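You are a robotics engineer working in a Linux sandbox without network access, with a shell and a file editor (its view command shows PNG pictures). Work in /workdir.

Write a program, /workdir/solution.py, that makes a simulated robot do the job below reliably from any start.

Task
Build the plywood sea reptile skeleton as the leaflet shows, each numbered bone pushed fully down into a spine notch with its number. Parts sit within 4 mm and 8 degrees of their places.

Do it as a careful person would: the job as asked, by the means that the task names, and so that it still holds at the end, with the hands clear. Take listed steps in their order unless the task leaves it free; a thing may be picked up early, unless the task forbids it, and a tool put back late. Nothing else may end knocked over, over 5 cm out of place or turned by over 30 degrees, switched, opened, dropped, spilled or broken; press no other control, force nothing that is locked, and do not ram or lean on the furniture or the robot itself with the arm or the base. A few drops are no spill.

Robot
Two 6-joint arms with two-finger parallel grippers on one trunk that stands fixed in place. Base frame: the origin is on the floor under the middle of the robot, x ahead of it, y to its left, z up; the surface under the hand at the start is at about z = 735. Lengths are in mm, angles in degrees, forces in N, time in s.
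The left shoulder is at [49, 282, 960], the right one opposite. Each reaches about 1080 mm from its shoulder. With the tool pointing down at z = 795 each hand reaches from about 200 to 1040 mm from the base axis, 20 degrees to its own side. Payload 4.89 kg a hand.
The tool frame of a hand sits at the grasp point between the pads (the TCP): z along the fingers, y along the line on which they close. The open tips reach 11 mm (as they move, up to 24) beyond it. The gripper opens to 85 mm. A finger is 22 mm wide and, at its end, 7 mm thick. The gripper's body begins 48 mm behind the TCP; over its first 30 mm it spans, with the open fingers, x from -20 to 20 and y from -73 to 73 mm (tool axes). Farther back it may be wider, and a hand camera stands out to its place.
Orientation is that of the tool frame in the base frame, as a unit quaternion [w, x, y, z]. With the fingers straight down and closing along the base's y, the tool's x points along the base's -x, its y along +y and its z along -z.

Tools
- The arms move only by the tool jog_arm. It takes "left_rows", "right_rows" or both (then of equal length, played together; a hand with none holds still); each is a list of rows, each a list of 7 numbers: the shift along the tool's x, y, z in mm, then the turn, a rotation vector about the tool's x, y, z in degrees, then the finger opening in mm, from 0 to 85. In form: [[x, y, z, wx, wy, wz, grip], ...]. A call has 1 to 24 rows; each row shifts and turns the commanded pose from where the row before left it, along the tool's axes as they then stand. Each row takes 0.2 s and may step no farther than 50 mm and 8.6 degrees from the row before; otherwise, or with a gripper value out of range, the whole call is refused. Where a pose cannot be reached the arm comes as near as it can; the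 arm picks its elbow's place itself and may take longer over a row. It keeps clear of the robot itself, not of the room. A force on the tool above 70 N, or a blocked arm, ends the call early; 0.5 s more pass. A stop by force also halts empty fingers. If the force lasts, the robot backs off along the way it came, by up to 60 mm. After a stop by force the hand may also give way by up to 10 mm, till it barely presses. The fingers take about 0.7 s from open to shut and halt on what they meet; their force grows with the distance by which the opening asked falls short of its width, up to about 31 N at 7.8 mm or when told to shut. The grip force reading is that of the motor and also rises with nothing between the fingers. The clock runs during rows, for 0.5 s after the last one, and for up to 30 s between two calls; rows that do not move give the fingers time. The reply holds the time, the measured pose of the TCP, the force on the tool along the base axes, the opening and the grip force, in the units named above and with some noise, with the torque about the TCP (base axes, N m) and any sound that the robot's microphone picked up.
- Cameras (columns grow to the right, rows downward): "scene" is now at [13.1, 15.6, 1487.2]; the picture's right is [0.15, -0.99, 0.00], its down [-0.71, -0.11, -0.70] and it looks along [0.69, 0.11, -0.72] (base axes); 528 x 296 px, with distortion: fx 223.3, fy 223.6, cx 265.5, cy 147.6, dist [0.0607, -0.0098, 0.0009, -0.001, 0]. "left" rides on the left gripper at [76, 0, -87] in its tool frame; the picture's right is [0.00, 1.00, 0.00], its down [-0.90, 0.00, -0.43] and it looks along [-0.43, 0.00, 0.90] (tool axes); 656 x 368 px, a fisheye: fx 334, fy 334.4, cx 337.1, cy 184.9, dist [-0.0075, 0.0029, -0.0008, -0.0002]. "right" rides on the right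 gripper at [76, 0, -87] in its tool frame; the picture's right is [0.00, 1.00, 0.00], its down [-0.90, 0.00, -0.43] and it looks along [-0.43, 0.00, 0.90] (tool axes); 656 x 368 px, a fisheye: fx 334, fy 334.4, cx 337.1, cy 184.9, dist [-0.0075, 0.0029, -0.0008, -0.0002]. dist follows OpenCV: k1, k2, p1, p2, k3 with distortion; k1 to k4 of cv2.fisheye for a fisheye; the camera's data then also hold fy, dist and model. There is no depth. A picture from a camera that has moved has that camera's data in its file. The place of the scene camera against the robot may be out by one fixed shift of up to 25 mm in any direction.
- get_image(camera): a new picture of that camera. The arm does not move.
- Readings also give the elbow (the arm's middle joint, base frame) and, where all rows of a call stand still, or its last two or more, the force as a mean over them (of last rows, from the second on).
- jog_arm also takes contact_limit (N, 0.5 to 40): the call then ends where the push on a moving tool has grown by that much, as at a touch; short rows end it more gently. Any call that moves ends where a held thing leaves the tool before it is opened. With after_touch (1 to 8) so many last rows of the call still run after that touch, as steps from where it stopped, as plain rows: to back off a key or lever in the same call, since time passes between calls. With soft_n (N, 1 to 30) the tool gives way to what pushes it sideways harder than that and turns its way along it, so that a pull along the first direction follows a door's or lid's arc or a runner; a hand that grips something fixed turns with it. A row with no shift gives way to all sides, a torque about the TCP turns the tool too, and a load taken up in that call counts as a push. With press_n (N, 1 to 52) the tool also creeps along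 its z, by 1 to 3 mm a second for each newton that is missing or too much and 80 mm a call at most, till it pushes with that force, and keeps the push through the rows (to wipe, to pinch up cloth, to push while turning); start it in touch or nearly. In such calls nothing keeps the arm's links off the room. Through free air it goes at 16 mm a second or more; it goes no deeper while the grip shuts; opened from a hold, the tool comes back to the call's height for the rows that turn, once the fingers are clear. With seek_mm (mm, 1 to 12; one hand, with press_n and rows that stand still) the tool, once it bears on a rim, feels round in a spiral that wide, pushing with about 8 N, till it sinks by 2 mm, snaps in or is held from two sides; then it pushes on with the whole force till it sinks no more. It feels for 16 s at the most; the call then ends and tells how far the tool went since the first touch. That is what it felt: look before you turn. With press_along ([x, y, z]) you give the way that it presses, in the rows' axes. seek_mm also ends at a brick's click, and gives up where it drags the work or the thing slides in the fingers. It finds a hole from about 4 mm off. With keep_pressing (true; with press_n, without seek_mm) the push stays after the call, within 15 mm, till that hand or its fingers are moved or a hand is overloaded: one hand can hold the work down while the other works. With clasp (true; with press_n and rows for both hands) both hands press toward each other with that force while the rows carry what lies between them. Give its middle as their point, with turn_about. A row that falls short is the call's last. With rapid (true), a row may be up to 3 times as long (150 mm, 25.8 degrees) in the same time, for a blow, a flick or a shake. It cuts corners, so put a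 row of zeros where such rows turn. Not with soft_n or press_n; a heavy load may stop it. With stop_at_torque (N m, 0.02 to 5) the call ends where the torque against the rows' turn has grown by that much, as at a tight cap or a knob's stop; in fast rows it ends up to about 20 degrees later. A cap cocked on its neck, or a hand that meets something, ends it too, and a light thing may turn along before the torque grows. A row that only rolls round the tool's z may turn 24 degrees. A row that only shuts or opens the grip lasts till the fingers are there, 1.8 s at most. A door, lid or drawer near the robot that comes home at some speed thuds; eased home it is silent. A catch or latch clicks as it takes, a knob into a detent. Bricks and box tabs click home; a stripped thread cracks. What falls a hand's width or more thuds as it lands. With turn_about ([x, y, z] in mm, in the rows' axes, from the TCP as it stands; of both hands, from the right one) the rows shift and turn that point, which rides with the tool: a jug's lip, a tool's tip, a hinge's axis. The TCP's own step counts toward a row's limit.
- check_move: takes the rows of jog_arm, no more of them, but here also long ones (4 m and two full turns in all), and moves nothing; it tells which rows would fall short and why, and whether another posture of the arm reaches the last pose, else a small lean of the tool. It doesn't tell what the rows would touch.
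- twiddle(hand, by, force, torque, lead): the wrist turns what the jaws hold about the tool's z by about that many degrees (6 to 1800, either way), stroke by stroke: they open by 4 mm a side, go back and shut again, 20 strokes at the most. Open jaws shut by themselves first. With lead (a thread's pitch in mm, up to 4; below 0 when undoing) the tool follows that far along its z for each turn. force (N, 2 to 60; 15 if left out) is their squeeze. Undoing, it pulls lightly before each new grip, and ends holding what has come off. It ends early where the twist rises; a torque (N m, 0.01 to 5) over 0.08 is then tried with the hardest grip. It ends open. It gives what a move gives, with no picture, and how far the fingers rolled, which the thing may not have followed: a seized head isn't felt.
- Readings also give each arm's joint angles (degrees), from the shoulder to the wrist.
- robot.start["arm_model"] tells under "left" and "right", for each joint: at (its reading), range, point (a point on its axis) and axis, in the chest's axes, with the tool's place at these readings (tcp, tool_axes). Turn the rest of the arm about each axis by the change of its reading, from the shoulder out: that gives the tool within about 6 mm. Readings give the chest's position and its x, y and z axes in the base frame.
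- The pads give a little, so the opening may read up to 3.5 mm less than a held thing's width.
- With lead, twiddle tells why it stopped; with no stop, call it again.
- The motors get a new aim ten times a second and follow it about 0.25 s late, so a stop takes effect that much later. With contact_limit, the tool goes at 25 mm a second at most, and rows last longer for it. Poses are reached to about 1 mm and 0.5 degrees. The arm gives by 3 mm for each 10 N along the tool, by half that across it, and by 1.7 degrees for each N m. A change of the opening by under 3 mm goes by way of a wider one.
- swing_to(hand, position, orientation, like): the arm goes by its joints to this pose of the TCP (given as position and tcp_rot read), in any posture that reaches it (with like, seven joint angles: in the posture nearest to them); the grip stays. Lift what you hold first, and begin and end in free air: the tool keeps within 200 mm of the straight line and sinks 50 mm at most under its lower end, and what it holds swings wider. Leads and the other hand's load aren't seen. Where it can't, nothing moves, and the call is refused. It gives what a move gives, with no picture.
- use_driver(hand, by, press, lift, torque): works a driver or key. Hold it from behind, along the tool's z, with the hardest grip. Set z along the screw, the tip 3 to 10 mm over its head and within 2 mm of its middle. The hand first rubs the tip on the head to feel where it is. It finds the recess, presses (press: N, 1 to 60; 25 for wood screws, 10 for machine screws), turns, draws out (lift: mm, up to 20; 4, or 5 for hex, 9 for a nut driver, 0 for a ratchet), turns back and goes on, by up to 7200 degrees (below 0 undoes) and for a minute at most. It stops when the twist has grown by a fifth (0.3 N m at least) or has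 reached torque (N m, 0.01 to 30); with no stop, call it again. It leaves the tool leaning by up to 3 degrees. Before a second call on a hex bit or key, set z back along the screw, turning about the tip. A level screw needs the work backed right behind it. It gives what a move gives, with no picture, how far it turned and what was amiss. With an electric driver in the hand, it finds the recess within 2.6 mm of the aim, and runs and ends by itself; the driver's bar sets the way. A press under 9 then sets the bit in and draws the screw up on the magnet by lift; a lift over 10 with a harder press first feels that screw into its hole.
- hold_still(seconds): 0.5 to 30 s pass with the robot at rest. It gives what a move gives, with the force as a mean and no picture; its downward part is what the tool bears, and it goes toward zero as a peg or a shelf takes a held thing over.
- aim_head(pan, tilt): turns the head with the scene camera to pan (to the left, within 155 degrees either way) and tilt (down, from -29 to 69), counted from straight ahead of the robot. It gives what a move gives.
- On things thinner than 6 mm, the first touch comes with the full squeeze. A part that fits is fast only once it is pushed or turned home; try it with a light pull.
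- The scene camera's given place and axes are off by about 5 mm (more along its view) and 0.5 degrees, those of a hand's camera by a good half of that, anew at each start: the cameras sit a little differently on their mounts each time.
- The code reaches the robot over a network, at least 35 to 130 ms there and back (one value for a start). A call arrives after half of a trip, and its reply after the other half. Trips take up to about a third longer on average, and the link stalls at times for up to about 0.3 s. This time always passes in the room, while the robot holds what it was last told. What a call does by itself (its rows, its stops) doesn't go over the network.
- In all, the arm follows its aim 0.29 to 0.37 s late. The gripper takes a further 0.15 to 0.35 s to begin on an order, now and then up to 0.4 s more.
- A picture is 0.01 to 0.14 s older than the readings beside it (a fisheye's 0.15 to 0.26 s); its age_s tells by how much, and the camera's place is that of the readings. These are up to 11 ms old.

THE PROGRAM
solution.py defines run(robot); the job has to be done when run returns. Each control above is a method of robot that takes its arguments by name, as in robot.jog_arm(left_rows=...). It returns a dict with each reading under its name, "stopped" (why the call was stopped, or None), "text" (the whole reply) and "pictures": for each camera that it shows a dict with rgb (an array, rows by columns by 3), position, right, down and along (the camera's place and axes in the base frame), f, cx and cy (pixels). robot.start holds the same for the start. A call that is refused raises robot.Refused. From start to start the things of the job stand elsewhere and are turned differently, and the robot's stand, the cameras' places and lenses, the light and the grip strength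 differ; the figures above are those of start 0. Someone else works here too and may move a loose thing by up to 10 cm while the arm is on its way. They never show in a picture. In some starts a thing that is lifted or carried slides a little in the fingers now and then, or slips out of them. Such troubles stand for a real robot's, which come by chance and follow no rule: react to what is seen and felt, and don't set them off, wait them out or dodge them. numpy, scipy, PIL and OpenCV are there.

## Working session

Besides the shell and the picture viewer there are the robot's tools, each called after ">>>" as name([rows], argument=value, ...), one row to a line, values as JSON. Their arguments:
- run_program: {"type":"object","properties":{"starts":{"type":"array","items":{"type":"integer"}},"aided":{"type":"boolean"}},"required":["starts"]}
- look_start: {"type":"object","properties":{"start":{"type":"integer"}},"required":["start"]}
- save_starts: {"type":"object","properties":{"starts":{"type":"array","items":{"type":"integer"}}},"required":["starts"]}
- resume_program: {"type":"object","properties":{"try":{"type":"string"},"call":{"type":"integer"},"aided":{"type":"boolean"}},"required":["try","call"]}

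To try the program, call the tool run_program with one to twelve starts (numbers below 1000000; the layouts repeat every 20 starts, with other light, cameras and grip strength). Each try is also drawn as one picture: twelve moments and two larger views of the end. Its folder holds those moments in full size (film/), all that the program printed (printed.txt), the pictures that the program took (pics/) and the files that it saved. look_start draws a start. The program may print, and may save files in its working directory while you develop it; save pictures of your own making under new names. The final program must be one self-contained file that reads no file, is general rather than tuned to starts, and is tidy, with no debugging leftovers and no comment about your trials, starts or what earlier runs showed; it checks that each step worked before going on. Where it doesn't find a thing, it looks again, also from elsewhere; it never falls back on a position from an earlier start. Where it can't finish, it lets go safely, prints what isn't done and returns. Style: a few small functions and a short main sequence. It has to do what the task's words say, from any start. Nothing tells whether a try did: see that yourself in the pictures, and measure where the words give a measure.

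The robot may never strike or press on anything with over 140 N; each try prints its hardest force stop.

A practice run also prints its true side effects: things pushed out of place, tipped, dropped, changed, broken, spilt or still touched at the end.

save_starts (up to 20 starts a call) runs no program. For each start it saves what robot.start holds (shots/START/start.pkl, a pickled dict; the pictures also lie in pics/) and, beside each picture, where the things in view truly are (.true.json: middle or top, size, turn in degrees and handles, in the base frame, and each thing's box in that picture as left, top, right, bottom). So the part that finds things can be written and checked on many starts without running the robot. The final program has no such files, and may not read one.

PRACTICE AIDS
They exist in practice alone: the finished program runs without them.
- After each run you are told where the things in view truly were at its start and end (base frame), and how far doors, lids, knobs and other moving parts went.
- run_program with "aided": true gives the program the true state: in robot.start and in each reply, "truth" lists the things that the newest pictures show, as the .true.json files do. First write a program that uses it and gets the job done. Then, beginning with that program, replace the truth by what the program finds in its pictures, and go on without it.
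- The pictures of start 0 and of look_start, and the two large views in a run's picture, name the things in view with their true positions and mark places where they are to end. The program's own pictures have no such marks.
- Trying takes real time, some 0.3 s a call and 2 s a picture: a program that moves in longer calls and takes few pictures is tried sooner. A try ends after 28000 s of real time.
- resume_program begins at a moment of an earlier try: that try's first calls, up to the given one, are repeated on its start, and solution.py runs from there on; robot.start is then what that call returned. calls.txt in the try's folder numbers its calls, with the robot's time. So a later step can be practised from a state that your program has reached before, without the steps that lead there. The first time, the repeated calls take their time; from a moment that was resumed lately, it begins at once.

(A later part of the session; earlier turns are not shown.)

View /workdir/v/a.png

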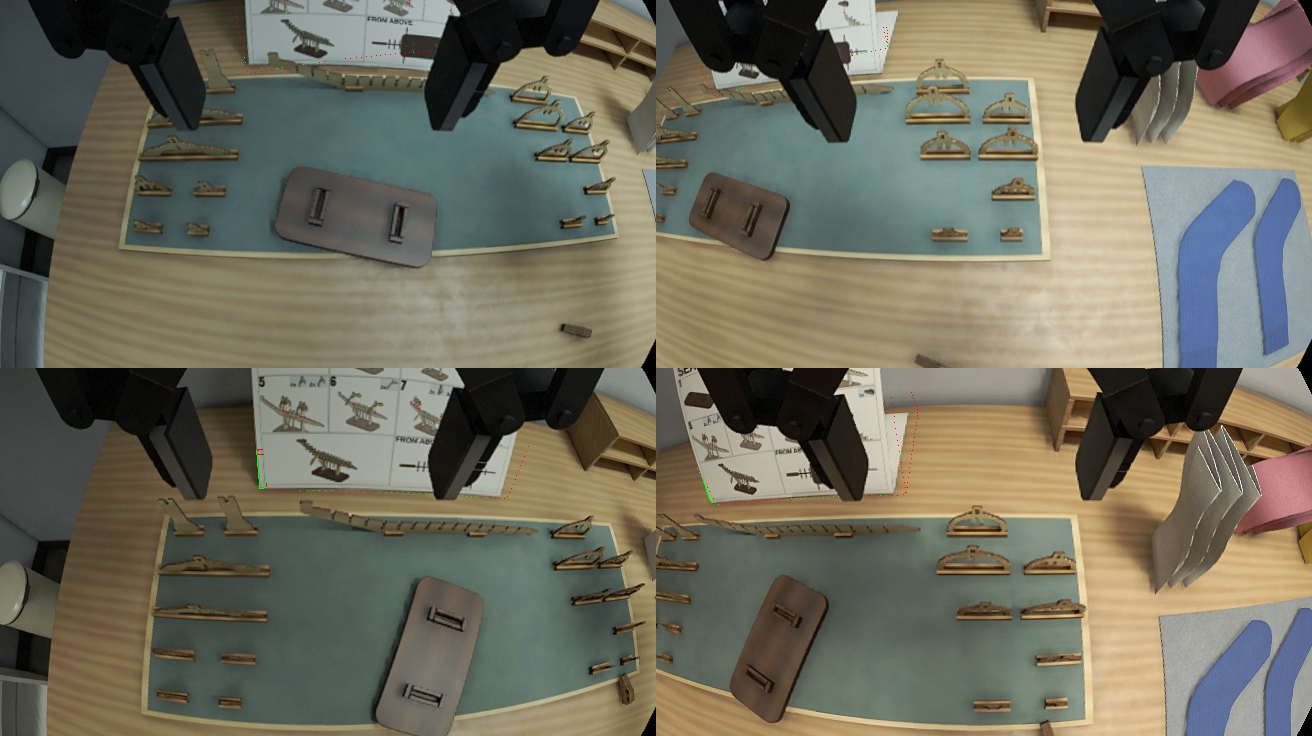

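```bash
cd /workdir; ls; wc -l src/*.py dev/*.py
```

```text
build.sh
dev
pics
py
runs
shots
solution.py
src
start0
v
   249 src/a_geom.py
   165 src/b_kit.py
   238 src/c_vision.py
   154 src/d_arm.py
   190 src/e_cell.py
   408 src/f_task.py
    33 dev/ba.py
   126 dev/c_vision_old.py
    42 dev/cam.py
     8 dev/e1.py
    20 dev/e2.py
    24 dev/e3.py
    30 dev/e4.py
    41 dev/e5.py
   103 dev/e6.py
    25 dev/e7.py
   110 dev/e8.py
    12 dev/e9.py
     6 dev/ed.py
    62 dev/fake.py
    44 dev/lib0.py
    24 dev/m0.py
    36 dev/rec.py
    12 dev/t1.py
     8 dev/t10.py
     8 dev/t11.py
     9 dev/t12.py
     8 dev/t13.py
     7 dev/t14.py
    13 dev/t15.py
     4 dev/t16.py
    45 dev/t17.py
    11 dev/t18.py
    17 dev/t19.py
    49 dev/t2.py
    10 dev/t20.py
    15 dev/t21.py
     6 dev/t22.py
    10 dev/t23.py
    15 dev/t24.py
     6 dev/t25.py
    17 dev/t26.py
    15 dev/t27.py
    18 dev/t28.py
    28 dev/t29.py
    14 dev/t3.py
    17 dev/t30.py
     9 dev/t31.py
    10 dev/t32.py
     8 dev/t33.py
     8 dev/t34.py
    15 dev/t35.py
     8 dev/t36.py
     8 dev/t37.py
     8 dev/t38.py
     9 dev/t39.py
     5 dev/t4.py
     7 dev/t40.py
    26 dev/t5.py
    13 dev/t6.py
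    11 dev/t7.py
    10 dev/t8.py
    10 dev/t9.py
   101 dev/trace.py
    87 dev/vis.py
  2865 total
```

```bash
cd /workdir; cat src/f_task.py
```

```text
# ---------------------------------------------------------------- planning a part's move

Hold = namedtuple("Hold", "hand grip span")
Place = namedtuple("Place", "bearer seat stages")
UPRIGHT, FLAT = [np.eye(4)], [turn(EX, 90), turn(EX, -90)]


def approach(tool):
    """The tool's poses on its way to a grip, the farthest first."""
    return np.array([tool @ shift(z=-d) for d in np.linspace(45 + lean(tool) / 2, 0, 6)])


def finger_tips(tools, spans):
    """The corners of the finger tips, for each of several tool poses and the width to be held there."""
    return carry(tools, np.stack([np.column_stack([x + 0 * spans, s * (spans / 2 + 9), tip_reach(spans)]) for x in (-11, 11) for s in (-1, 1)], 1))


def obstacles(cell, part, hand):
    """What a hand at work on a part must keep off. Its finger tips may touch what things lie on."""
    return hand.other.bodies(hand.other.rest) + [
        Body(thing.shape, shift(z=-3) @ thing.pose) if thing.shape in (TRAY, TABLE, PLINTH.shape) else thing for thing in cell.scene(part)]


def can_grip(cell, part, hold, pose):
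    """Whether the hand can get hold of a part that has this pose."""
    tool, body, things = pose @ hold.grip, [Body(part.shape, pose)], obstacles(cell, part, hold.hand)
    return (lean(tool) < 63 and hold.hand.roll(tool)[0] < ROLL and gaps(gripper(hold.span + 1), tool, body)[0] > -0.7
            and gaps(gripper(hold.span + GAPE), approach(tool), body).min() > 1.5
            and all(cell.room(hold.hand, at, things, hold.span + GAPE)[0] > 1.5 for at in approach(tool)[::-1]))


def way_out(cell, part, hold):
    """The shift that gets a part free when it is held so. None if there is none, or no way for the hand to come."""
    hand, tool, back = hold.hand, part.pose @ hold.grip, unit((part.middle - cell.plinth.middle) * (1, 1, 0))
    ways = (EZ, part.pose[:3, 2], unit(0.3 * EZ - tool[:3, 2] * (1, 1, 0)), unit(0.3 * EZ + back), unit(EZ + back))
    for way in ways if cell.route(hand, approach(tool)[0], hand.other.rest, hold.span + GAPE) else ():
        steps = np.array([shift(*(d * way)) for d in range(0, 140, 4)])
        free = gaps(part.shape, steps @ part.pose, cell.scene(part))
        steps = steps[:(free > 15).argmax() + 1]
        if (free.max() > 15 and free[:len(steps)].min() > min(free[0], 0) - 1.2
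                and cell.room(hand, steps @ tool, obstacles(cell, part, hand), hold.span).min() > 1):
            return steps[-1]
    return None


def holds(cell, part):
    """The hands and grips that may serve to pick a part up, each with its cost, the best first."""
    (grips, spans, costs), found = part.kind.grips, []
    tools = part.pose @ grips
    clear = (lean(tools) < 63) & (clearance(finger_tips(tools, spans), cell.scene(part)).min(1) > -2)
    chance = np.random.default_rng(part.tries).uniform(0, 0.3 * part.tries, len(grips))
    for hand in cell.hands:
        roll = hand.roll(tools)
        rank = costs + chance + roll / 200 + (lean(tools) / 50) ** 2 + (lean(grips) / 70) ** 2 + norm(part.middle - hand.shoulder) / 400
        found += [(rank[k], costs[k], Hold(hand, grips[k], spans[k])) for k in np.flatnonzero(clear & (roll < ROLL))]
    return [entry[1:] for entry in sorted(found, key=lambda entry: entry[0])]


def free_seats(cell, part):
    """The places in the model that are still free for a part."""
    bearer = cell.tray if part is cell.plinth else cell.plinth if part.kind in (STAND, SPINE) else cell.spine
    taken = [other.local[:3, 3] for other in cell.parts if other.placed and other.parent is bearer and other is not part]
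    free = [seat for seat in seats(part.kind) if all(norm(seat[:3, 3] - there) > 10 for there in taken)]
    return Place(bearer, np.array(free), part.kind.stages)


def bench(cell, part, attitudes):
    """The free places on the felt behind the plinth where a part can be set down in one of these attitudes."""
    places = np.array([shift(-75, y, -carry(attitude, part.shape.points)[:, 2].min()) @ turn(EZ, yaw) @ attitude
                       @ shift(*-part.shape.middle * (1, 0, attitude[2, 2] < 1))
                       for y in range(-195, 196, 65) for yaw in range(0, 360, 45) for attitude in attitudes])
    others = [thing for thing in cell.scene(part) if thing.shape not in (TRAY, TABLE)]
    return Place(cell.tray, places[gaps(part.shape, cell.tray.pose @ places, others) >= FAR], [])


def handy_places(part, hold, places, most_lean, toward):
    """Of several places, those that the hand reaches when it holds the part so, the nearest to a point first."""
    poses = places.bearer.pose @ places.seat
    roll = np.maximum(hold.hand.roll(poses @ hold.grip), hold.hand.roll(shift(z=45) @ poses @ hold.grip))
    chance = np.random.default_rng(part.tries).uniform(0, 40 * (part.tries - 1), len(poses))
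    order = np.argsort(roll + chance + norm(poses[:, :3, 3] - toward))
    fine = (roll < ROLL - 10) & (lean(poses @ hold.grip) < most_lean)
    return [places._replace(seat=seat) for seat in places.seat[order[fine[order]][:10]]]


def can_put(cell, part, hold, place):
    """Whether the hand has room to put a part in a place, to let it slide home and to leave."""
    pose, slide = place.bearer.pose @ place.seat, place.stages[-1][1] if place.stages else 3
    tool, sliding = shift(z=slide) @ pose @ hold.grip, [Body(part.shape, shift(z=z) @ pose) for z in np.linspace(0, slide, 4)]
    return (gaps(gripper(hold.span + GAPE), approach(tool), sliding).min() > 1.5 and all(
        cell.room(hold.hand, at, obstacles(cell, part, hold.hand), hold.span + GAPE)[0] > 3.5
        for at in (*approach(tool)[::-1], shift(z=15) @ tool, shift(z=30) @ tool)))


def regrip_places(cell, part, attitudes, goal):
    """The places on the bench from which a part can be taken up with a grip that leads to a goal."""
    places, (grips, spans, costs) = bench(cell, part, attitudes), part.kind.grips
    depth = (finger_tips(grips, spans)[..., 1] * np.sign(grips[:, 1:2, 2])).max(1) - part.shape.high[1]
    suits = costs < 1 if attitudes is UPRIGHT else (lean(grips) < 63) & (np.abs(grips[:, 1, 2]) > 0.45) & (depth < 1.3)
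    tried = (Hold(hand, grips[k], spans[k]) for k in np.argsort(costs - lean(grips) / 40) if suits[k] for hand in cell.hands)
    final = (hold for hold in tried if any(can_put(cell, part, hold, at) for at in handy_places(part, hold, goal, 63, part.middle)))
    final = list(islice(final, 16))
    fine = [any(can_grip(cell, part, hold, cell.tray.pose @ seat) for hold in final) for seat in places.seat]
    return places._replace(seat=places.seat[fine])


def destinations(cell, part, aside):
    """Where a part may go next, the best first, each with the most that the grip may cost and lean there.
    Only the skull is broad enough to be stood up with a weak grip."""
    home, broad = free_seats(cell, part), part is cell.skull
    if not aside:
        yield home, 1, 10
    upright = bench(cell, part, UPRIGHT) if aside else regrip_places(cell, part, UPRIGHT, home)
    yield upright, 9 if broad else 1, 63
    if not broad:
        yield home, 9, 63
    yield regrip_places(cell, part, FLAT, upright if broad else home), 9, 63
    if not aside:
        yield home, 9, 100
    yield bench(cell, part, FLAT), 9, 63


def plan_move(cell, part, aside=False):
    """Plans a part's next move: to its seat if it can be held well for that, else onto the bench for a new grip."""
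    options, toward = holds(cell, part), carry(cell.tray.pose, (0 if aside else -212, 100 * (part is cell.skull), 0))
    grippable = lru_cache(None)(lambda k: can_grip(cell, part, options[k][1], part.pose))
    exit_with = lru_cache(None)(lambda k: way_out(cell, part, options[k][1]))
    for places, most_cost, most_lean in destinations(cell, part, aside):
        for k, (cost, hold) in enumerate(options if len(places.seat) else ()):
            for place in handy_places(part, hold, places, most_lean, toward) if cost < most_cost else ():
                if grippable(k) and can_put(cell, part, hold, place) and exit_with(k) is not None:
                    return hold, exit_with(k), place
    raise Trouble(f"no hand can get at the {part.kind.name}")


# ---------------------------------------------------------------- moving a part

def grasp(cell, part, hold):
    """Looks at a part from close by, and closes the fingers on it."""
    hand = hold.hand
    hand.set_opening(hold.span + GAPE)
    cell.travel(hand, approach(part.pose @ hold.grip)[0], approach(part.pose @ hold.grip))
    if not cell.measure(part, cell.look(hand), (1, 1, 0.7, 1, 1, 1)):
        part.lost = True
        raise Trouble(f"the {part.kind.name} is not where it was")
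    tool = part.pose @ hold.grip
    hand.move(tool @ shift(z=-30))
    hand.creep(tool, tool[:3, 2], (16, 7, 0))
    if norm(hand.pose[:3, 3] - tool[:3, 3]) < 6:
        hand.set_opening(0)
    hand.span = hold.span
    if hand.opening or abs(hand.width - hold.span) > 3:
        hand.let_go()
        part.lost = True
        raise Trouble(f"the {hand.side} hand got no grip on the {part.kind.name}")


def check_load(cell, hand, views):
    """Measures how the part sits in the fingers: it may have slid or turned there."""
    for leeway in ((1.5, 0.7, 3, 1, 3, 1), (4, 1, 5, 4, 10, 4)):
        if fit(views, [hand.load], leeway, cell.scene(), about=hand.pose @ shift(z=18)) > SEEN:
            return
        hand.load.local = inv(hand.grip)
    raise Trouble(f"the {hand.load.kind.name} sits askew in the fingers")


def pick(cell, part, hold, lift):
    hand = hold.hand
    grasp(cell, part, hold)
    part.attach(hand)
    part.local = shift(y=-(part.local @ hold.grip)[1, 3]) @ part.local
    hand.load, hand.span, hand.grip, part.placed = part, hand.width, inv(part.local), False
    if not hand.move(lift @ hand.pose, stride=12):
        raise Trouble(f"the {part.kind.name} does not come free")
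    check_load(cell, hand, cell.look(hand))


def carry_low(cell, hand, hover):
    """Takes the load low over the felt to the side of the model, so that it travels little above it."""
    part = hand.load
    low = shift(z=cell.tray.pose[2, 3] + 25 - carry(hover @ part.local, part.shape.points)[:, 2].min()) @ hover
    spots = [shift(*carry(turn(EZ, angle), (radius, 0, 0))) @ low for radius in (120, 160) for angle in range(0, 360, 30)]
    for spot in sorted(spots, key=lambda spot: norm(spot[:3, 3] - hand.pose[:3, 3]) + 2 * norm(spot[:3, 3] - low[:3, 3])):
        x, y, _ = carry(inv(cell.tray.pose) @ spot @ part.local, part.shape.middle)
        if -200 < x < 0 and abs(y) < 230 and cell.room(hand, [spot, spot + (hover - low)], cell.scene(hand)).min() > 20:
            return cell.travel(hand, spot)


def tool_at(hand, place, height=0.0):
    """The tool's pose that holds the load so high over a place."""
    return place.bearer.pose @ shift(z=height) @ place.seat @ inv(hand.load.local)


def height_over(hand, place):
    return (inv(place.bearer.pose @ place.seat) @ hand.load.pose)[2, 3]


def take_bearings(cell, hand, place, watchers):
    """Measures the load and the part that it goes on, from both hands."""
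    views = cell.look(*watchers)
    if place.stages and not cell.measure(place.bearer, views, (1.5, 1, 1.5, 0.7, 1, 0.5)):
        raise Trouble(f"the {place.bearer.kind.name} is not where it was")
    check_load(cell, hand, views)


def hook_on(cell, hand, place, side):
    """Starts the skull on its tab. Its pocket has no lead-in, so it is tilted, the lower lip is brought down beside the tab
    and against it, and the skull is righted about that lip."""
    def tool(side, gap, depth, tilt):
        lip = shift(0, -side * (2 + gap), place.stages[0][0] - depth) @ turn(EX, side * tilt) @ shift(0, side * 2.2, 0)
        return tool_at(hand, place._replace(seat=place.seat @ lip))

    things, down = cell.scene(hand) + hand.other.bodies(), -place.bearer.pose[:3, 2]
    side = next((s for s in (side, -side) if cell.room(hand, [tool(s, 2, -12, tilt) for tilt in (16, 32)], things).min() > 5), 0)
    if side and hand.move(tool(side, 2, -8, 32), stride=8):
        hand.line_up(tool(side, 2, 1.3, 32), down, 4)
        hand.creep(tool(side, 2, 1.3, 32), down, (1.5, 0))
        for step in ((-0.6, 1.4, 32), (-1.5, 2.3, 22), (-2.3, 3.2, 12), (-1.5, 4, 5), (0, 4.5, 0)):
            hand.move(tool(side, *step), stride=1.5)
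    return bool(side)


def insert(cell, hand, place, watchers, attempt):
    """Lets the load down through its openings, lining it up anew before each. Tells whether it went in."""
    for stage, (gate, inside) in enumerate(place.stages):
        goal, down = tool_at(hand, place), -place.bearer.pose[:3, 2]
        if not (hand.load is cell.skull and stage == 0 and hook_on(cell, hand, place, hand.sign * (-1) ** attempt)):
            if height_over(hand, place) > gate + 2:
                hand.creep(goal, down, [gate + 3])
                hand.line_up(goal, down, gate + 2)
            for _ in range(2):
                if hand.creep(goal, down, np.linspace(height_over(hand, place), inside, 4)[1:]):
                    break
        take_bearings(cell, hand, place, watchers)
        if height_over(hand, place) > gate - 2:
            return False
    if hand.load.kind.number:
        hand.line_up(tool_at(hand, place), down, inside)
    return True


def put(cell, hand, place):
    """Carries the load to a place and lets it go there, while the other hand's camera watches from the side."""
    part, top = hand.load, place.stages[0][0] if place.stages else 0
    if top:
        carry_low(cell, hand, tool_at(hand, place, top + 12))
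    sights = [(hand.sign * yaw, tilt, distance) for yaw in (20, 40, 0, 60, 85) for tilt in (58, 45) for distance in (280, 330)]
    shun = [body for height in (0, top + 12, top + 70) for body in hand.bodies(tool_at(hand, place, height))]
    shun += hand.bodies(approach(tool_at(hand, place))[0])
    point = carry(place.bearer.pose @ place.seat, part.shape.middle * (0, 0, not top))
    watchers = [hand, hand.other] if cell.aim(hand.other, point, sights, shun) else [hand]
    cell.travel(hand, tool_at(hand, place, top + 12))
    for attempt in range(8 if part is cell.skull else 4):
        take_bearings(cell, hand, place, watchers)
        if not top:
            hand.creep(tool_at(hand, place), -EZ, (6, 4, 2, 0.5, -1.5))
        if not top or insert(cell, hand, place, watchers, attempt):
            break
        hand.move(shift(z=top + 5 - height_over(hand, place)) @ hand.pose, stride=6)
    else:
        raise Trouble(f"the {part.kind.name} does not go in")
    hand.let_go()
    part.attach(place.bearer)
    part.local, part.placed = place.seat, bool(top) or part is cell.plinth
    views = cell.look(*watchers)
    if top:
        cell.measure(place.bearer, views, (1, 1, 1, 0.7, 0.7, 0.5))
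    if not part.placed:
        part.lost = not cell.measure(part, views)
    elif not (cell.measure(part, views) and part.seated() and (not top or place.bearer.seated())):
        cell.inspect()
    elif part.parent is cell.spine:
        part.local = frame(place.seat[:3, 3], *part.local[:3, :3].T)


def move_part(cell, part, aside=False):
    part.tries += 1
    hold, lift, place = plan_move(cell, part, aside)
    pick(cell, part, hold, lift)
    put(cell, hold.hand, place)


def set_down(cell, hand):
    """Gets rid of a load: on the bench if that can be done, else by opening the fingers."""
    part = hand.load
    with suppress(Trouble):
        hold = Hold(hand, inv(part.local), hand.span)
        for attitudes in (FLAT, UPRIGHT):
            for place in handy_places(part, hold, bench(cell, part, attitudes), 63, part.middle):
                if can_put(cell, part, hold, place):
                    return put(cell, hand, place)
    if hand.load:
        part.attach(None)
        part.lost = True
        hand.let_go()


def take_hold(cell, parts):
    """Closes a hand firmly on the first of these parts that it can get at."""
    for part in parts:
        for cost, hold in holds(cell, part):
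            if cost < 1 and can_grip(cell, part, hold, part.pose):
                grasp(cell, part, hold)
                return hold.hand
    raise Trouble("no hand can get at the model to set it right")


def straighten(cell):
    """Rocks the spine lengthwise by one of its bones, till both stands are in its slots and upright."""
    hand, along = take_hold(cell, sorted(cell.stack(cell.spine)[1:], key=lambda bone: abs(bone.local[0, 3]))), cell.plinth.pose[:3, 0]
    middle = shift(*-cell.spine.local[0, 3] * along) @ hand.pose
    hand.move(*[shift(*x * along) @ middle for x in (5, -5, 0)], stride=2.5)
    hand.let_go()


def press_home(cell):
    """Sets the skull straight and lets it down, when it has stuck part-way on its tab."""
    hand, seat = take_hold(cell, [cell.skull]), cell.spine.pose @ seats(SKULL)[0]
    goal = seat @ inv(cell.skull.pose) @ hand.pose
    hand.move(shift(z=(cell.skull.pose - seat)[2, 3]) @ goal, goal, stride=1.5)
    hand.let_go()
    cell.skull.pose = seat


# ---------------------------------------------------------------- the job

MOST_TRIES = 9
MOST_SECONDS = 3600
BUILDING_SITE = Shape([box((-330, -120), (-240, 280), (-9, 60))], gap=30)


def next_part(cell):
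    """The first part in the leaflet's order that can go in now. One that gives much trouble waits for the others."""
    for stage in (cell.parts[:1], cell.parts[1:3], cell.parts[3:4], cell.parts[4:]):
        missing = [part for part in stage if not part.placed]
        if missing:
            return min((part for part in missing if part.tries < MOST_TRIES), key=lambda part: part.tries // 5, default=None)
    return None


def askew(cell):
    """The part that is joined to the model but must be set right there, if there is one."""
    return next((part for part in (cell.spine, cell.skull) if part.placed and not part.seated() and part.tries < MOST_TRIES), None)


def take_step(cell):
    """Does the next thing that is due. Returns False when nothing is left that can be done."""
    lost = [part for part in cell.parts if part.lost and part.searches < 2]
    part, crooked, skull = next_part(cell), askew(cell), cell.skull
    if lost:
        lost[0].searches += 1
        cell.locate(lost[0])
        lost[0].searches = 0
    elif crooked:
        crooked.tries += 1
        (press_home if crooked is skull else straighten)(cell)
        cell.inspect()
    elif part is None:
        cell.inspect()
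        return bool(next_part(cell) or askew(cell))
    elif part.lost:
        part.tries, part.searches = part.tries + 5, 1
    elif part is not skull and not (skull.placed or skull.lost) and skull.tries < 3 and gaps(BUILDING_SITE, cell.tray.pose, [skull])[0] < 5:
        move_part(cell, skull, aside=True)
    else:
        move_part(cell, part)
    return True


def recover(cell):
    """Frees the hands and lifts them clear. The model is looked over if a hand was near it."""
    near = any(norm((hand.pose[:3, 3] - cell.plinth.middle)[:2]) < 220 and not hand.opening for hand in cell.hands)
    for hand in cell.hands:
        if hand.load:
            set_down(cell, hand)
        if not hand.opening:
            cell.reach(hand, hand.raised(hand.pose, hand.pose[2, 3] + 70))
            hand.set_opening(85)
    if near and cell.plinth.placed:
        cell.inspect()


def build(cell):
    while cell.hands[0].time < MOST_SECONDS:
        try:
            if not take_step(cell):
                return
        except Trouble as trouble:
            print("Trouble:", trouble)
            with suppress(Trouble):
                recover(cell)


def run(robot):
    cell = Cell(robot)
    try:
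        cell.survey()
        build(cell)
    except (Trouble, robot.Refused) as trouble:
        print("Trouble:", trouble)
    for hand in cell.hands:
        if hand.load:
            set_down(cell, hand)
        cell.park(hand)
    missing = [part.kind.name for part in cell.parts if not (part.placed and (part.kind in (PLINTH, STAND) or part.seated()))]
    print("Not in place: " + ", ".join(missing) if missing else "The skeleton is built.")
```

```bash
cd /workdir; cat src/a_geom.py src/b_kit.py
```

```text
from collections import namedtuple
from contextlib import suppress
from functools import cached_property, lru_cache
from itertools import islice, product

import cv2
import numpy as np
from scipy.ndimage import distance_transform_edt
from scipy.spatial import cKDTree
from scipy.spatial.transform import Rotation

EX, EY, EZ = np.eye(3)
inv = np.linalg.inv
FAR = 25.0


# ---------------------------------------------------------------- poses (4 x 4 matrices, mm and degrees)

def dot(a, b):
    return np.einsum("...i,...i->...", a, b)


def norm(vectors):
    return np.sqrt(dot(vectors, vectors))


def unit(vectors):
    return vectors / (norm(vectors)[..., None] + 1e-12)


def shift(x=0.0, y=0.0, z=0.0):
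    pose = np.eye(4)
    pose[:3, 3] = x, y, z
    return pose


def turn(axis, degrees=1.0):
    pose = np.eye(4)
    pose[:3, :3] = Rotation.from_rotvec(np.multiply(axis, degrees), degrees=True).as_matrix()
    return pose


def frame(origin, x, y, z):
    pose = shift(*origin)
    pose[:3, :3] = np.column_stack([x, y, z])
    return pose


def frames(origins, x, y):
    """A stack of poses with these origins and x axes, their y axes as near y as can be."""
    poses = np.tile(np.eye(4), (len(origins), 1, 1))
    x, z = unit(x), unit(np.cross(x, y))
    poses[:, :3] = np.stack(np.broadcast_arrays(x, np.cross(z, x), z, origins), -1)
    return poses


def twist(step, about=np.eye(4)):
    """The motion by six numbers: a shift along and a turn about the axes of a pose."""
    return about @ shift(*step[:3]) @ turn(step[3:]) @ inv(about)


def carry(pose, points):
    """Points moved by a pose, or by each of a stack of poses."""
    points = np.asarray(points, float)
    return points @ np.swapaxes(pose[..., :3, :3], -1, -2) + (pose[..., None, :3, 3] if points.ndim > 1 else pose[..., :3, 3])


def rotvec(pose):
    return Rotation.from_matrix(pose[:3, :3]).as_rotvec(degrees=True)


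def lean(poses):
    """How far a tool is tilted from pointing straight down."""
    return np.degrees(np.arccos(np.clip(-poses[..., 2, 2], -1, 1)))


def random_search(score, spread):
    """The step, of about this spread, that score(steps, stage) rates highest."""
    random, mean, scatter = np.random.default_rng(0), np.zeros(len(spread)), np.eye(len(spread))
    for stage in range(8):
        trials = random.multivariate_normal(mean, scatter, 1200)
        elite = trials[np.argsort(0.003 * dot(trials, trials) - score(trials * spread, stage))[:40]]
        mean, scatter = elite[:10].mean(0), 1.5 * np.cov(elite.T) + 1e-3 * np.eye(len(spread))
    return mean * spread


# ---------------------------------------------------------------- shapes

class Prism:
    """An outline in the x-z plane, drawn out along y to a thickness."""

    def __init__(self, outline, thickness, pose=np.eye(4)):
        self.outline = np.array(outline, float)
        if cv2.contourArea(self.outline.astype(np.float32), oriented=True) < 0:
            self.outline = self.outline[::-1]
        self.half, self.pose, self.back = thickness / 2, pose, inv(pose)
        low, high = self.outline.min(0), self.outline.max(0)
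        self.low, self.high = np.insert(low, 1, -self.half), np.insert(high, 1, self.half)
        self.cell, self.corner, self.field = max(0.25, (high - low).max() / 900), low - 12, None

    def flat_distance(self, x, z):
        if self.field is None:
            size = np.ceil((self.outline.max(0) + 12 - self.corner) / self.cell).astype(int)
            mask = np.zeros(size[::-1], np.uint8)
            cv2.fillPoly(mask, [np.round((self.outline - self.corner) / self.cell * 16).astype(np.int32)], 1, shift=4)
            spread = [cv2.distanceTransform(m, cv2.DIST_L2, 5) for m in (1 - mask, mask)]
            self.field = (spread[0] - spread[1]).T * self.cell
        u, v = (x - self.corner[0]) / self.cell + 0.5, (z - self.corner[1]) / self.cell + 0.5
        i, j = np.clip(u, 0, self.field.shape[0] - 1), np.clip(v, 0, self.field.shape[1] - 1)
        return self.field[i.astype(int), j.astype(int)] + np.hypot(u - i, v - j) * self.cell

    def distance(self, points):
        x, y, z = np.moveaxis(carry(self.back, points), -1, 0)
        return np.maximum(self.flat_distance(x, z), np.abs(y) - self.half)

    def hides(self, eye, points):
        eye, ray = carry(self.back, eye), self.back[:3, :3] @ (points - eye).T + 1e-9
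        a, b = (self.low + 0.1 - eye)[:, None] / ray, (self.high - 0.1 - eye)[:, None] / ray
        near, far = np.maximum(np.minimum(a, b).max(0), 0), np.minimum(np.maximum(a, b).min(0), 1 - 0.8 / norm(ray.T))
        hit = near < far
        if hit.any():
            along = np.linspace(near[hit], far[hit], 12)
            hit[hit] = (self.flat_distance(eye[0] + along * ray[0, hit], eye[2] + along * ray[2, hit]) < -0.3).any(0)
        return hit

    def edges(self, gap):
        """Rows of point, tangent and the normals of the two faces that meet there."""
        rows = []
        ring = np.insert(self.outline, 1, 0, axis=1)
        for before, a, b in zip(np.roll(ring, 1, 0), ring, np.roll(ring, -1, 0)):
            along, earlier = unit(b - a), unit(a - before)
            for side in (-EY, EY):
                rows += [(p + side * self.half, along, side, np.cross(EY, along)) for p in dots(a, b, gap)]
            if self.half > 3 and along @ earlier < 0.75:
                rows += [(p, EY, np.cross(EY, earlier), np.cross(EY, along))
                         for p in dots(a - EY * self.half, a + EY * self.half, gap)]
        return moved_edges(self.pose, np.array(rows))


def dots(a, b, gap):
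    count = max(1, round(norm(b - a) / gap))
    return a + np.outer((np.arange(count) + 0.5) / count, b - a)


def moved_edges(pose, edges):
    edges = edges @ pose[:3, :3].T
    edges[:, 0] += pose[:3, 3]
    return edges


def box(x, y, z):
    return Prism([(x[0], z[0]), (x[1], z[0]), (x[1], z[1]), (x[0], z[1])], abs(y[1] - y[0]), shift(y=np.mean(y)))


def slab(outline, z):
    return Prism(outline, z[1] - z[0], frame((0, 0, np.mean(z)), EX, -EZ, EY))


def tube(radius, start, end):
    around = np.linspace(0, 2 * np.pi, 10, endpoint=False)
    along = np.subtract(end, start, dtype=float)
    middle = frames([np.add(start, end) / 2], np.cross(along, (1, 2, 3)), along)[0]
    return Prism(radius * np.column_stack([np.cos(around), np.sin(around)]), norm(along), middle)


def mirrored(half):
    return list(half) + [(-x, z) for x, z in half[::-1]]


class Shape:
    """Prisms, and lines printed on them as (closed ring of points, normal)."""

    def __init__(self, prisms, prints=(), gap=1.5):
        self.prisms = prisms
        edges = np.vstack([p.edges(gap) for p in prisms])
        corners = np.vstack([carry(p.pose, np.insert(p.outline, 1, s * p.half, axis=1)) for p in prisms for s in (1, -1)])
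        self.low, self.high = corners.min(0), corners.max(0)
        self.middle, self.radius = (self.low + self.high) / 2, norm(self.high - self.low) / 2
        probes = [edges[:, 0] + 0.7 * (edges[:, i] - 0.5 * edges[:, 5 - i]) for i in (2, 3)]
        edges = edges[(self.distance(probes[0]) > 0) & (self.distance(probes[1]) > 0)]
        lines = [(p, unit(b - a), normal, normal) for ring, normal in prints
                 for a, b in zip(ring, np.roll(ring, -1, 0)) for p in dots(a, b, gap)]
        self.edges = np.vstack([edges, np.reshape(lines, (-1, 4, 3))])
        self.points = np.vstack([edges[::2 if gap < 2 else 1, 0], corners])

    def near(self, points, margin):
        inside = np.abs(points - self.middle) < self.high - self.middle + margin
        return inside[..., 0] & inside[..., 1] & inside[..., 2]

    def distance(self, points):
        """How far these points lie outside the shape, up to FAR."""
        found, near = np.full(points.shape[:-1], FAR), self.near(points, FAR)
        if near.any():
            found[near] = np.minimum(np.min([p.distance(points[near]) for p in self.prisms], axis=0), FAR)
        return found


class Body:
    """A shape at a pose. It moves along with the parent that it sits on."""

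    lost = False

    def __init__(self, shape, pose, parent=None):
        self.shape, self.local, self.parent = shape, pose, parent

    @property
    def pose(self):
        return self.parent.pose @ self.local if self.parent else self.local

    @pose.setter
    def pose(self, pose):
        self.local = inv(self.parent.pose) @ pose if self.parent else pose

    @property
    def middle(self):
        return carry(self.pose, self.shape.middle)

    def attach(self, parent):
        self.parent, self.pose = parent, self.pose

    def sits_on(self, other):
        return self is other or bool(self.parent) and self.parent.sits_on(other)

    def distance(self, points):
        return self.shape.distance(carry(inv(self.pose), points))

    def hides(self, eye, points):
        back = inv(self.pose)
        eye, points = carry(back, eye), carry(back, points)
        return np.any([p.hides(eye, points) for p in self.shape.prisms], axis=0)


def clearance(points, bodies):
    return np.min([body.distance(points) for body in bodies], axis=0)


def gaps(shape, poses, bodies):
    """For each pose of a shape: its gap to the nearest of the bodies, up to FAR."""
    poses = np.reshape(poses, (-1, 4, 4))
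    least = np.full(len(poses), FAR)
    for body in bodies:
        there = inv(body.pose) @ poses
        back = inv(there)
        near = (body.shape.near(carry(there, shape.middle), shape.radius + FAR)
                & shape.near(carry(back, body.shape.middle), body.shape.radius + FAR))
        if near.any():
            least[near] = np.min([least[near], body.shape.distance(carry(there[near], shape.points)).min(1),
                                  shape.distance(carry(back[near], body.shape.points)).min(1)], axis=0)
    return least


# ---------------------------------------------------------------- the kit (x across a part, y through it, z up)

DOWN = frame((0, 0, 0), -EX, EY, -EZ)
ACROSS = turn(EZ, 90)
FLIP = turn(EZ, 180)
PAD_SPOTS = ((0, 9, 1), (6, 5, 2), (-6, 5, 2), (0, 2.8, 2), (9, 2.5, 2.5), (-9, 2.5, 2.5))  # aside, from the tip, cost


def tip_reach(opening):
    return np.interp(opening, [0, 22, 40, 60, 85], [24, 24, 22.4, 18.8, 10.7])


class Kind:
    """A kind of part: its shape, the tool's poses for a firm grip, the width held so, and spare pinches.

    It goes in by stages, each from a height over its seat at which it must line up with an opening to a height at which it is inside.
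    slack is how far it may sit off its seat, along and about its axes."""

    def __init__(self, name, shape, firm, span, stages, slack=(3, 3, 2.5, 6, 6, 7), number=None, spare=()):
        self.name, self.shape, self.firm, self.span, self.spare = name, shape, firm, span, spare
        self.stages, self.slack, self.number = stages, slack, number

    def pinches(self):
        """Where two fingers can hold it, by the faces or by facing edges: middle, axis, width and cost."""
        prism = self.shape.prisms[0]
        rim = np.array([edge for edge in prism.edges(6) if edge[2] @ EY > 0.9 and abs(edge[1] @ EY) < 0.1])
        points, normals = rim[:, 0] * (1, 0, 1), rim[:, 3]
        for point, normal in zip(points, normals):
            if prism.distance(point - 4 * normal) < 0:
                yield point - 4 * normal, EY, 2 * prism.half, 0
            ray = point - np.outer(np.arange(5, 68, 0.5), normal)
            end = ray[(prism.distance(ray) > 0).argmax()]
            facing = -normal @ normals[norm(points - end).argmin()]
            if facing > 0.92 and norm(end - point) > 5.2 and normal @ (1, 0, 0.01) > 0:
                yield (point + end) / 2, normal, norm(end - point), 20 * (1 - facing)

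    @cached_property
    def grips(self):
        """Arrays of the tool's pose in the part's frame, the width held and the cost. Firm grips cost less than 1."""
        found = [(pose @ flip, self.span, k / 10) for k, pose in enumerate(self.firm) for flip in (np.eye(4), FLIP)]
        rolls = [turn(EY, angle) @ flip for angle in range(0, 360, 15) for flip in (np.eye(4), FLIP)]
        for middle, axis, span, cost in (*self.spare, *self.pinches()) if self.stages else ():
            start = frames([middle], np.cross(axis, EZ if axis is EY else EY), axis)[0]
            cost += norm(middle - self.shape.middle) / 60
            for aside, depth, weak in PAD_SPOTS:
                found += [(pose, span, cost + weak) for pose in start @ rolls @ shift(aside, 0, depth - tip_reach(span))]
        return [np.array(column) for column in zip(*found)]


def plate(outline):
    return Shape([Prism(outline, 4)])


def top_grip(x, z):
    """The tool's pose for holding a part by its faces from above, the finger tips at this point."""
    return shift(x, 0, z + 24) @ DOWN


def bone(number, name, top, flank):
    """A tab on top, a flank on each side, and between them a slot. The slot ends at z = 0, 28 mm under the top."""
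    mouth = flank[-1][1]
    half = [(4, top), (7, top - 3), (7, top - 16), *flank, (3.7, mouth), (2.2, mouth + 2), (2.2, top - 28)]
    slot = top - 28 - mouth
    return Kind(name, plate(np.subtract(mirrored(half), (0, top - 28))), [ACROSS @ top_grip(0, 14.5)], 14,
                [(slot + 9, slot + 2.5)], number=number)


def oval(x, y, z, wide, high):
    around = np.linspace(0, 2 * np.pi, 14, endpoint=False)
    return np.column_stack([x + wide * np.cos(around), np.full(14, y), z + high * np.sin(around)]), np.sign(y) * EY


def plinth_shape():
    corners = ((90, 35), (-90, 35), (-90, -35), (90, -35))
    rim = [(x + 20 * np.cos(a), y + 20 * np.sin(a))
           for k, (x, y) in enumerate(corners) for a in np.radians(np.linspace(0, 90, 7) + 90 * k)]
    walls = [wall for x in SOCKETS for s in (1, -1) for wall in (
        box((x + s * 4.25, x + s * 9), (-22.2, 22.2), (13, 25)), box((x - 9, x + 9), (s * 22.2, s * 28), (13, 25)))]
    return Shape([slab(rim, (0, 13))] + walls, gap=2)


def spine_outline():
    outline = [(208, 66), (208, 87), (206, 89), (194, 89), (192, 86.5), (192, 74)]
    for _, x, floor, slope in NOTCHES:
        fore, aft = floor + 9 + slope, floor + 9 - slope
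        outline += [(x + 3.7, fore), (x + 2.2, fore - 2), (x + 2.2, floor), (x - 2.2, floor), (x - 2.2, aft - 2), (x - 3.7, aft)]
    outline += [(-160, 26.6), (-190.4, 17.9), (-194.3, 12.7), (-142.7, 3.2), (-99.3, 0)]
    for x in SOCKETS:
        outline += [(x - 3.7, 0), (x - 2.2, 2), (x - 2.2, 6), (x + 2.2, 6), (x + 2.2, 2), (x + 3.7, 0)]
    return outline + [(85, 0), (203, 60.4)]


def rails(kind):
    """The pairs of rails that a part stands between on the tray."""
    spans = ((-86, -55), (54, 85)) if kind is SPINE else ((kind.shape.low[0] - 1.2, kind.shape.high[0] + 1.2),)
    return Shape([box(span, (s * 2.7, s * 7.25), (0, 10.3)) for span in spans for s in (1, -1)], gap=2.5)


SOCKETS = (-55, 55)
NOTCHES = [  # number, place along the spine, height of the floor, rise of the rim
    (1, 164.3, 56, 1.4), (1, 140.3, 45.4, 1.4), (1, 116.3, 35, 1.6), (2, 90, 27, 0.6), (3, 66, 24.2, 0), (4, 44, 25.2, 0),
    (5, 22, 26.2, 0), (6, 0, 27, 0), (5, -22, 26, 0), (4, -44, 24.9, 0), (3, -66, 23.8, 0.2), (2, -90, 22, 0.4),
    (7, -118, 19.8, 0.3), (7, -144, 18.3, 0.2)]
NECK = bone(1, "neck bone", 43, [(12, 19), (22, 13), (23, 5.7), (16, 0)])
FLIPPERS = bone(2, "flipper pair", 68, [(20, 47), (36, 38), (60, 31), (78, 16.4), (86, 0), (74, 0), (62, 2.3), (44, 12.4),
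                                        (30, 27), (12, 30), (9, 25)])
RIB3 = bone(3, "rib 3", 62, [(10.5, 43.2), (21.7, 33.5), (27.7, 23), (30, 10), (25, 0), (19, 0), (22, 10), (18.6, 23),
                             (11.6, 31.1), (9, 32.6), (9, 19)])
RIB4 = bone(4, "rib 4", 71, [(13.5, 50.8), (26.5, 41), (34.1, 28.2), (37, 13), (32, 0), (26, 0), (29, 13), (24.5, 29.8),
                             (14.6, 39.8), (9, 41.3), (9, 28)])
RIB5 = bone(5, "rib 5", 80, [(18.7, 57.8), (32, 47.5), (40.6, 33.2), (44, 16), (39, 0), (33, 0), (36, 15.6), (30.5, 35.6),
                             (18.2, 47.9), (9, 50.2), (9, 37)])
RIB6 = bone(6, "rib 6", 89, [(22.3, 65.7), (36.9, 54.4), (47.2, 37.9), (51, 18.8), (46, 0), (40, 0), (43, 18.4), (36.6, 41.2),
                             (21.1, 56.5), (9, 58.1), (9, 46)])
TAIL = bone(7, "tail bone", 40, [(14, 12), (14, 0)])
STAND = Kind("stand", plate(mirrored([(2.2, 94), (2.2, 101), (3.7, 103), (11, 103), (11, 45), (20, 22.3), (20, 1.6), (18.5, 0)])),
             [ACROSS @ top_grip(0, 77)], 22, [(12, 0.5)], (2.5, 2.5, 3, 1.6, 2, 4))
SPINE = Kind("spine", plate(spine_outline()), [top_grip(x, z) for x, z in ((11, 14), (-20, 14), (82, 14), (-85, 11))], 4,
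             [(15, 9), (6, 0.5)], (2.8, 3, 2.2, 5, 1.5, 3))
SKULL = Kind("skull", Shape([Prism([(-18, 0), (-21.5, 12), (-15, 25), (7, 26), (22, 17), (41, 12), (42.5, 4.5), (30, 0)], 12)],
                            [oval(x, y, 17.3, 5.5, high) for x, high in ((-6.5, 3), (10, 4.7)) for y in (-6, 6)]),
             [top_grip(0, 9)], 12, [(14, 9.5), (9.5, 5.5), (5.5, 1.2)],
             spare=[(np.array([10.5, y, 10.5]), EX, 64, 0) for y in (-2.4, 2.4)])
PLINTH = Kind("plinth", plinth_shape(), [shift(x) @ ACROSS @ top_grip(0, 14.5) for x in SOCKETS], 18, [], (15, 15, 3, 2, 2, 6))

TABLE_LEVEL = 735
FELT = np.array([(-276.7, -427.8, 0), (26.7, -427.8, 0), (26.7, 427.8, 0), (-276.7, 427.8, 0)])
TRAY = Shape([slab([(-284.3, -439), (34.3, -439), (34.3, 439), (-284.3, 439)], (-9.5, 0))], [(FELT, EZ)], gap=4)
TABLE = Shape([slab([(-900, -1100), (500, -1100), (500, 1100), (-900, 1100)], (-60, -9))], gap=100)
LEAFLET = Shape([Prism([(-4, 0), (97, 283), (110, 283), (190, 0)], 428)], gap=10)
PAGE_FOOT = np.array([(0, -210, 0), (36, -210, 100), (36, 210, 100), (0, 210, 0)])
RACK = [  # the tray's holders in the leaflet's order: what stands in each, and where
    (STAND, 0, 300), (STAND, 0, 385), (SPINE, 0, 0), (RIB5, 0, -280), (RIB5, -125, -385), (RIB6, -60, -275), (RIB3, -190, -390),
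    (RIB3, -190, 385), (RIB4, -125, -290), (RIB4, -60, -385), (FLIPPERS, -130, 340), (FLIPPERS, -65, 340), (TAIL, -250, -385),
    (TAIL, -250, 300), (NECK, -250, -300), (NECK, -190, 290), (NECK, -250, 385)]


def seats(kind):
    """The poses that a part may have on the part that bears it."""
    if kind is SKULL:
        return [shift(200, 0, 75)]
    if kind is PLINTH:
        places = [shift(-212) @ ACROSS]
    elif kind is STAND:
        places = [shift(x, 0, 13) @ ACROSS for x in SOCKETS]
    elif kind is SPINE:
        places = [shift(z=101)]
    else:
        places = [shift(x, 0, floor) @ ACROSS for number, x, floor, _ in NOTCHES if number == kind.number]
    return [place @ flip for place in places for flip in (np.eye(4), FLIP)]


class Part(Body):
    """A part of the kit. It is lost while its pose is only a guess, and placed once it was seen on its seat."""

    def __init__(self, kind, pose, parent=None, lost=False):
        super().__init__(kind.shape, pose, parent)
        self.kind, self.lost, self.placed, self.tries, self.searches = kind, lost, False, 0, 0

    def seated(self, times=1):
        """Whether it sits on one of its seats, within so many times its slack."""
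        offs = [inv(seat) @ self.local for seat in seats(self.kind)]
        return any((np.abs([*off[:3, 3], *rotvec(off)]) < np.multiply(times, self.kind.slack)).all() for off in offs)
```

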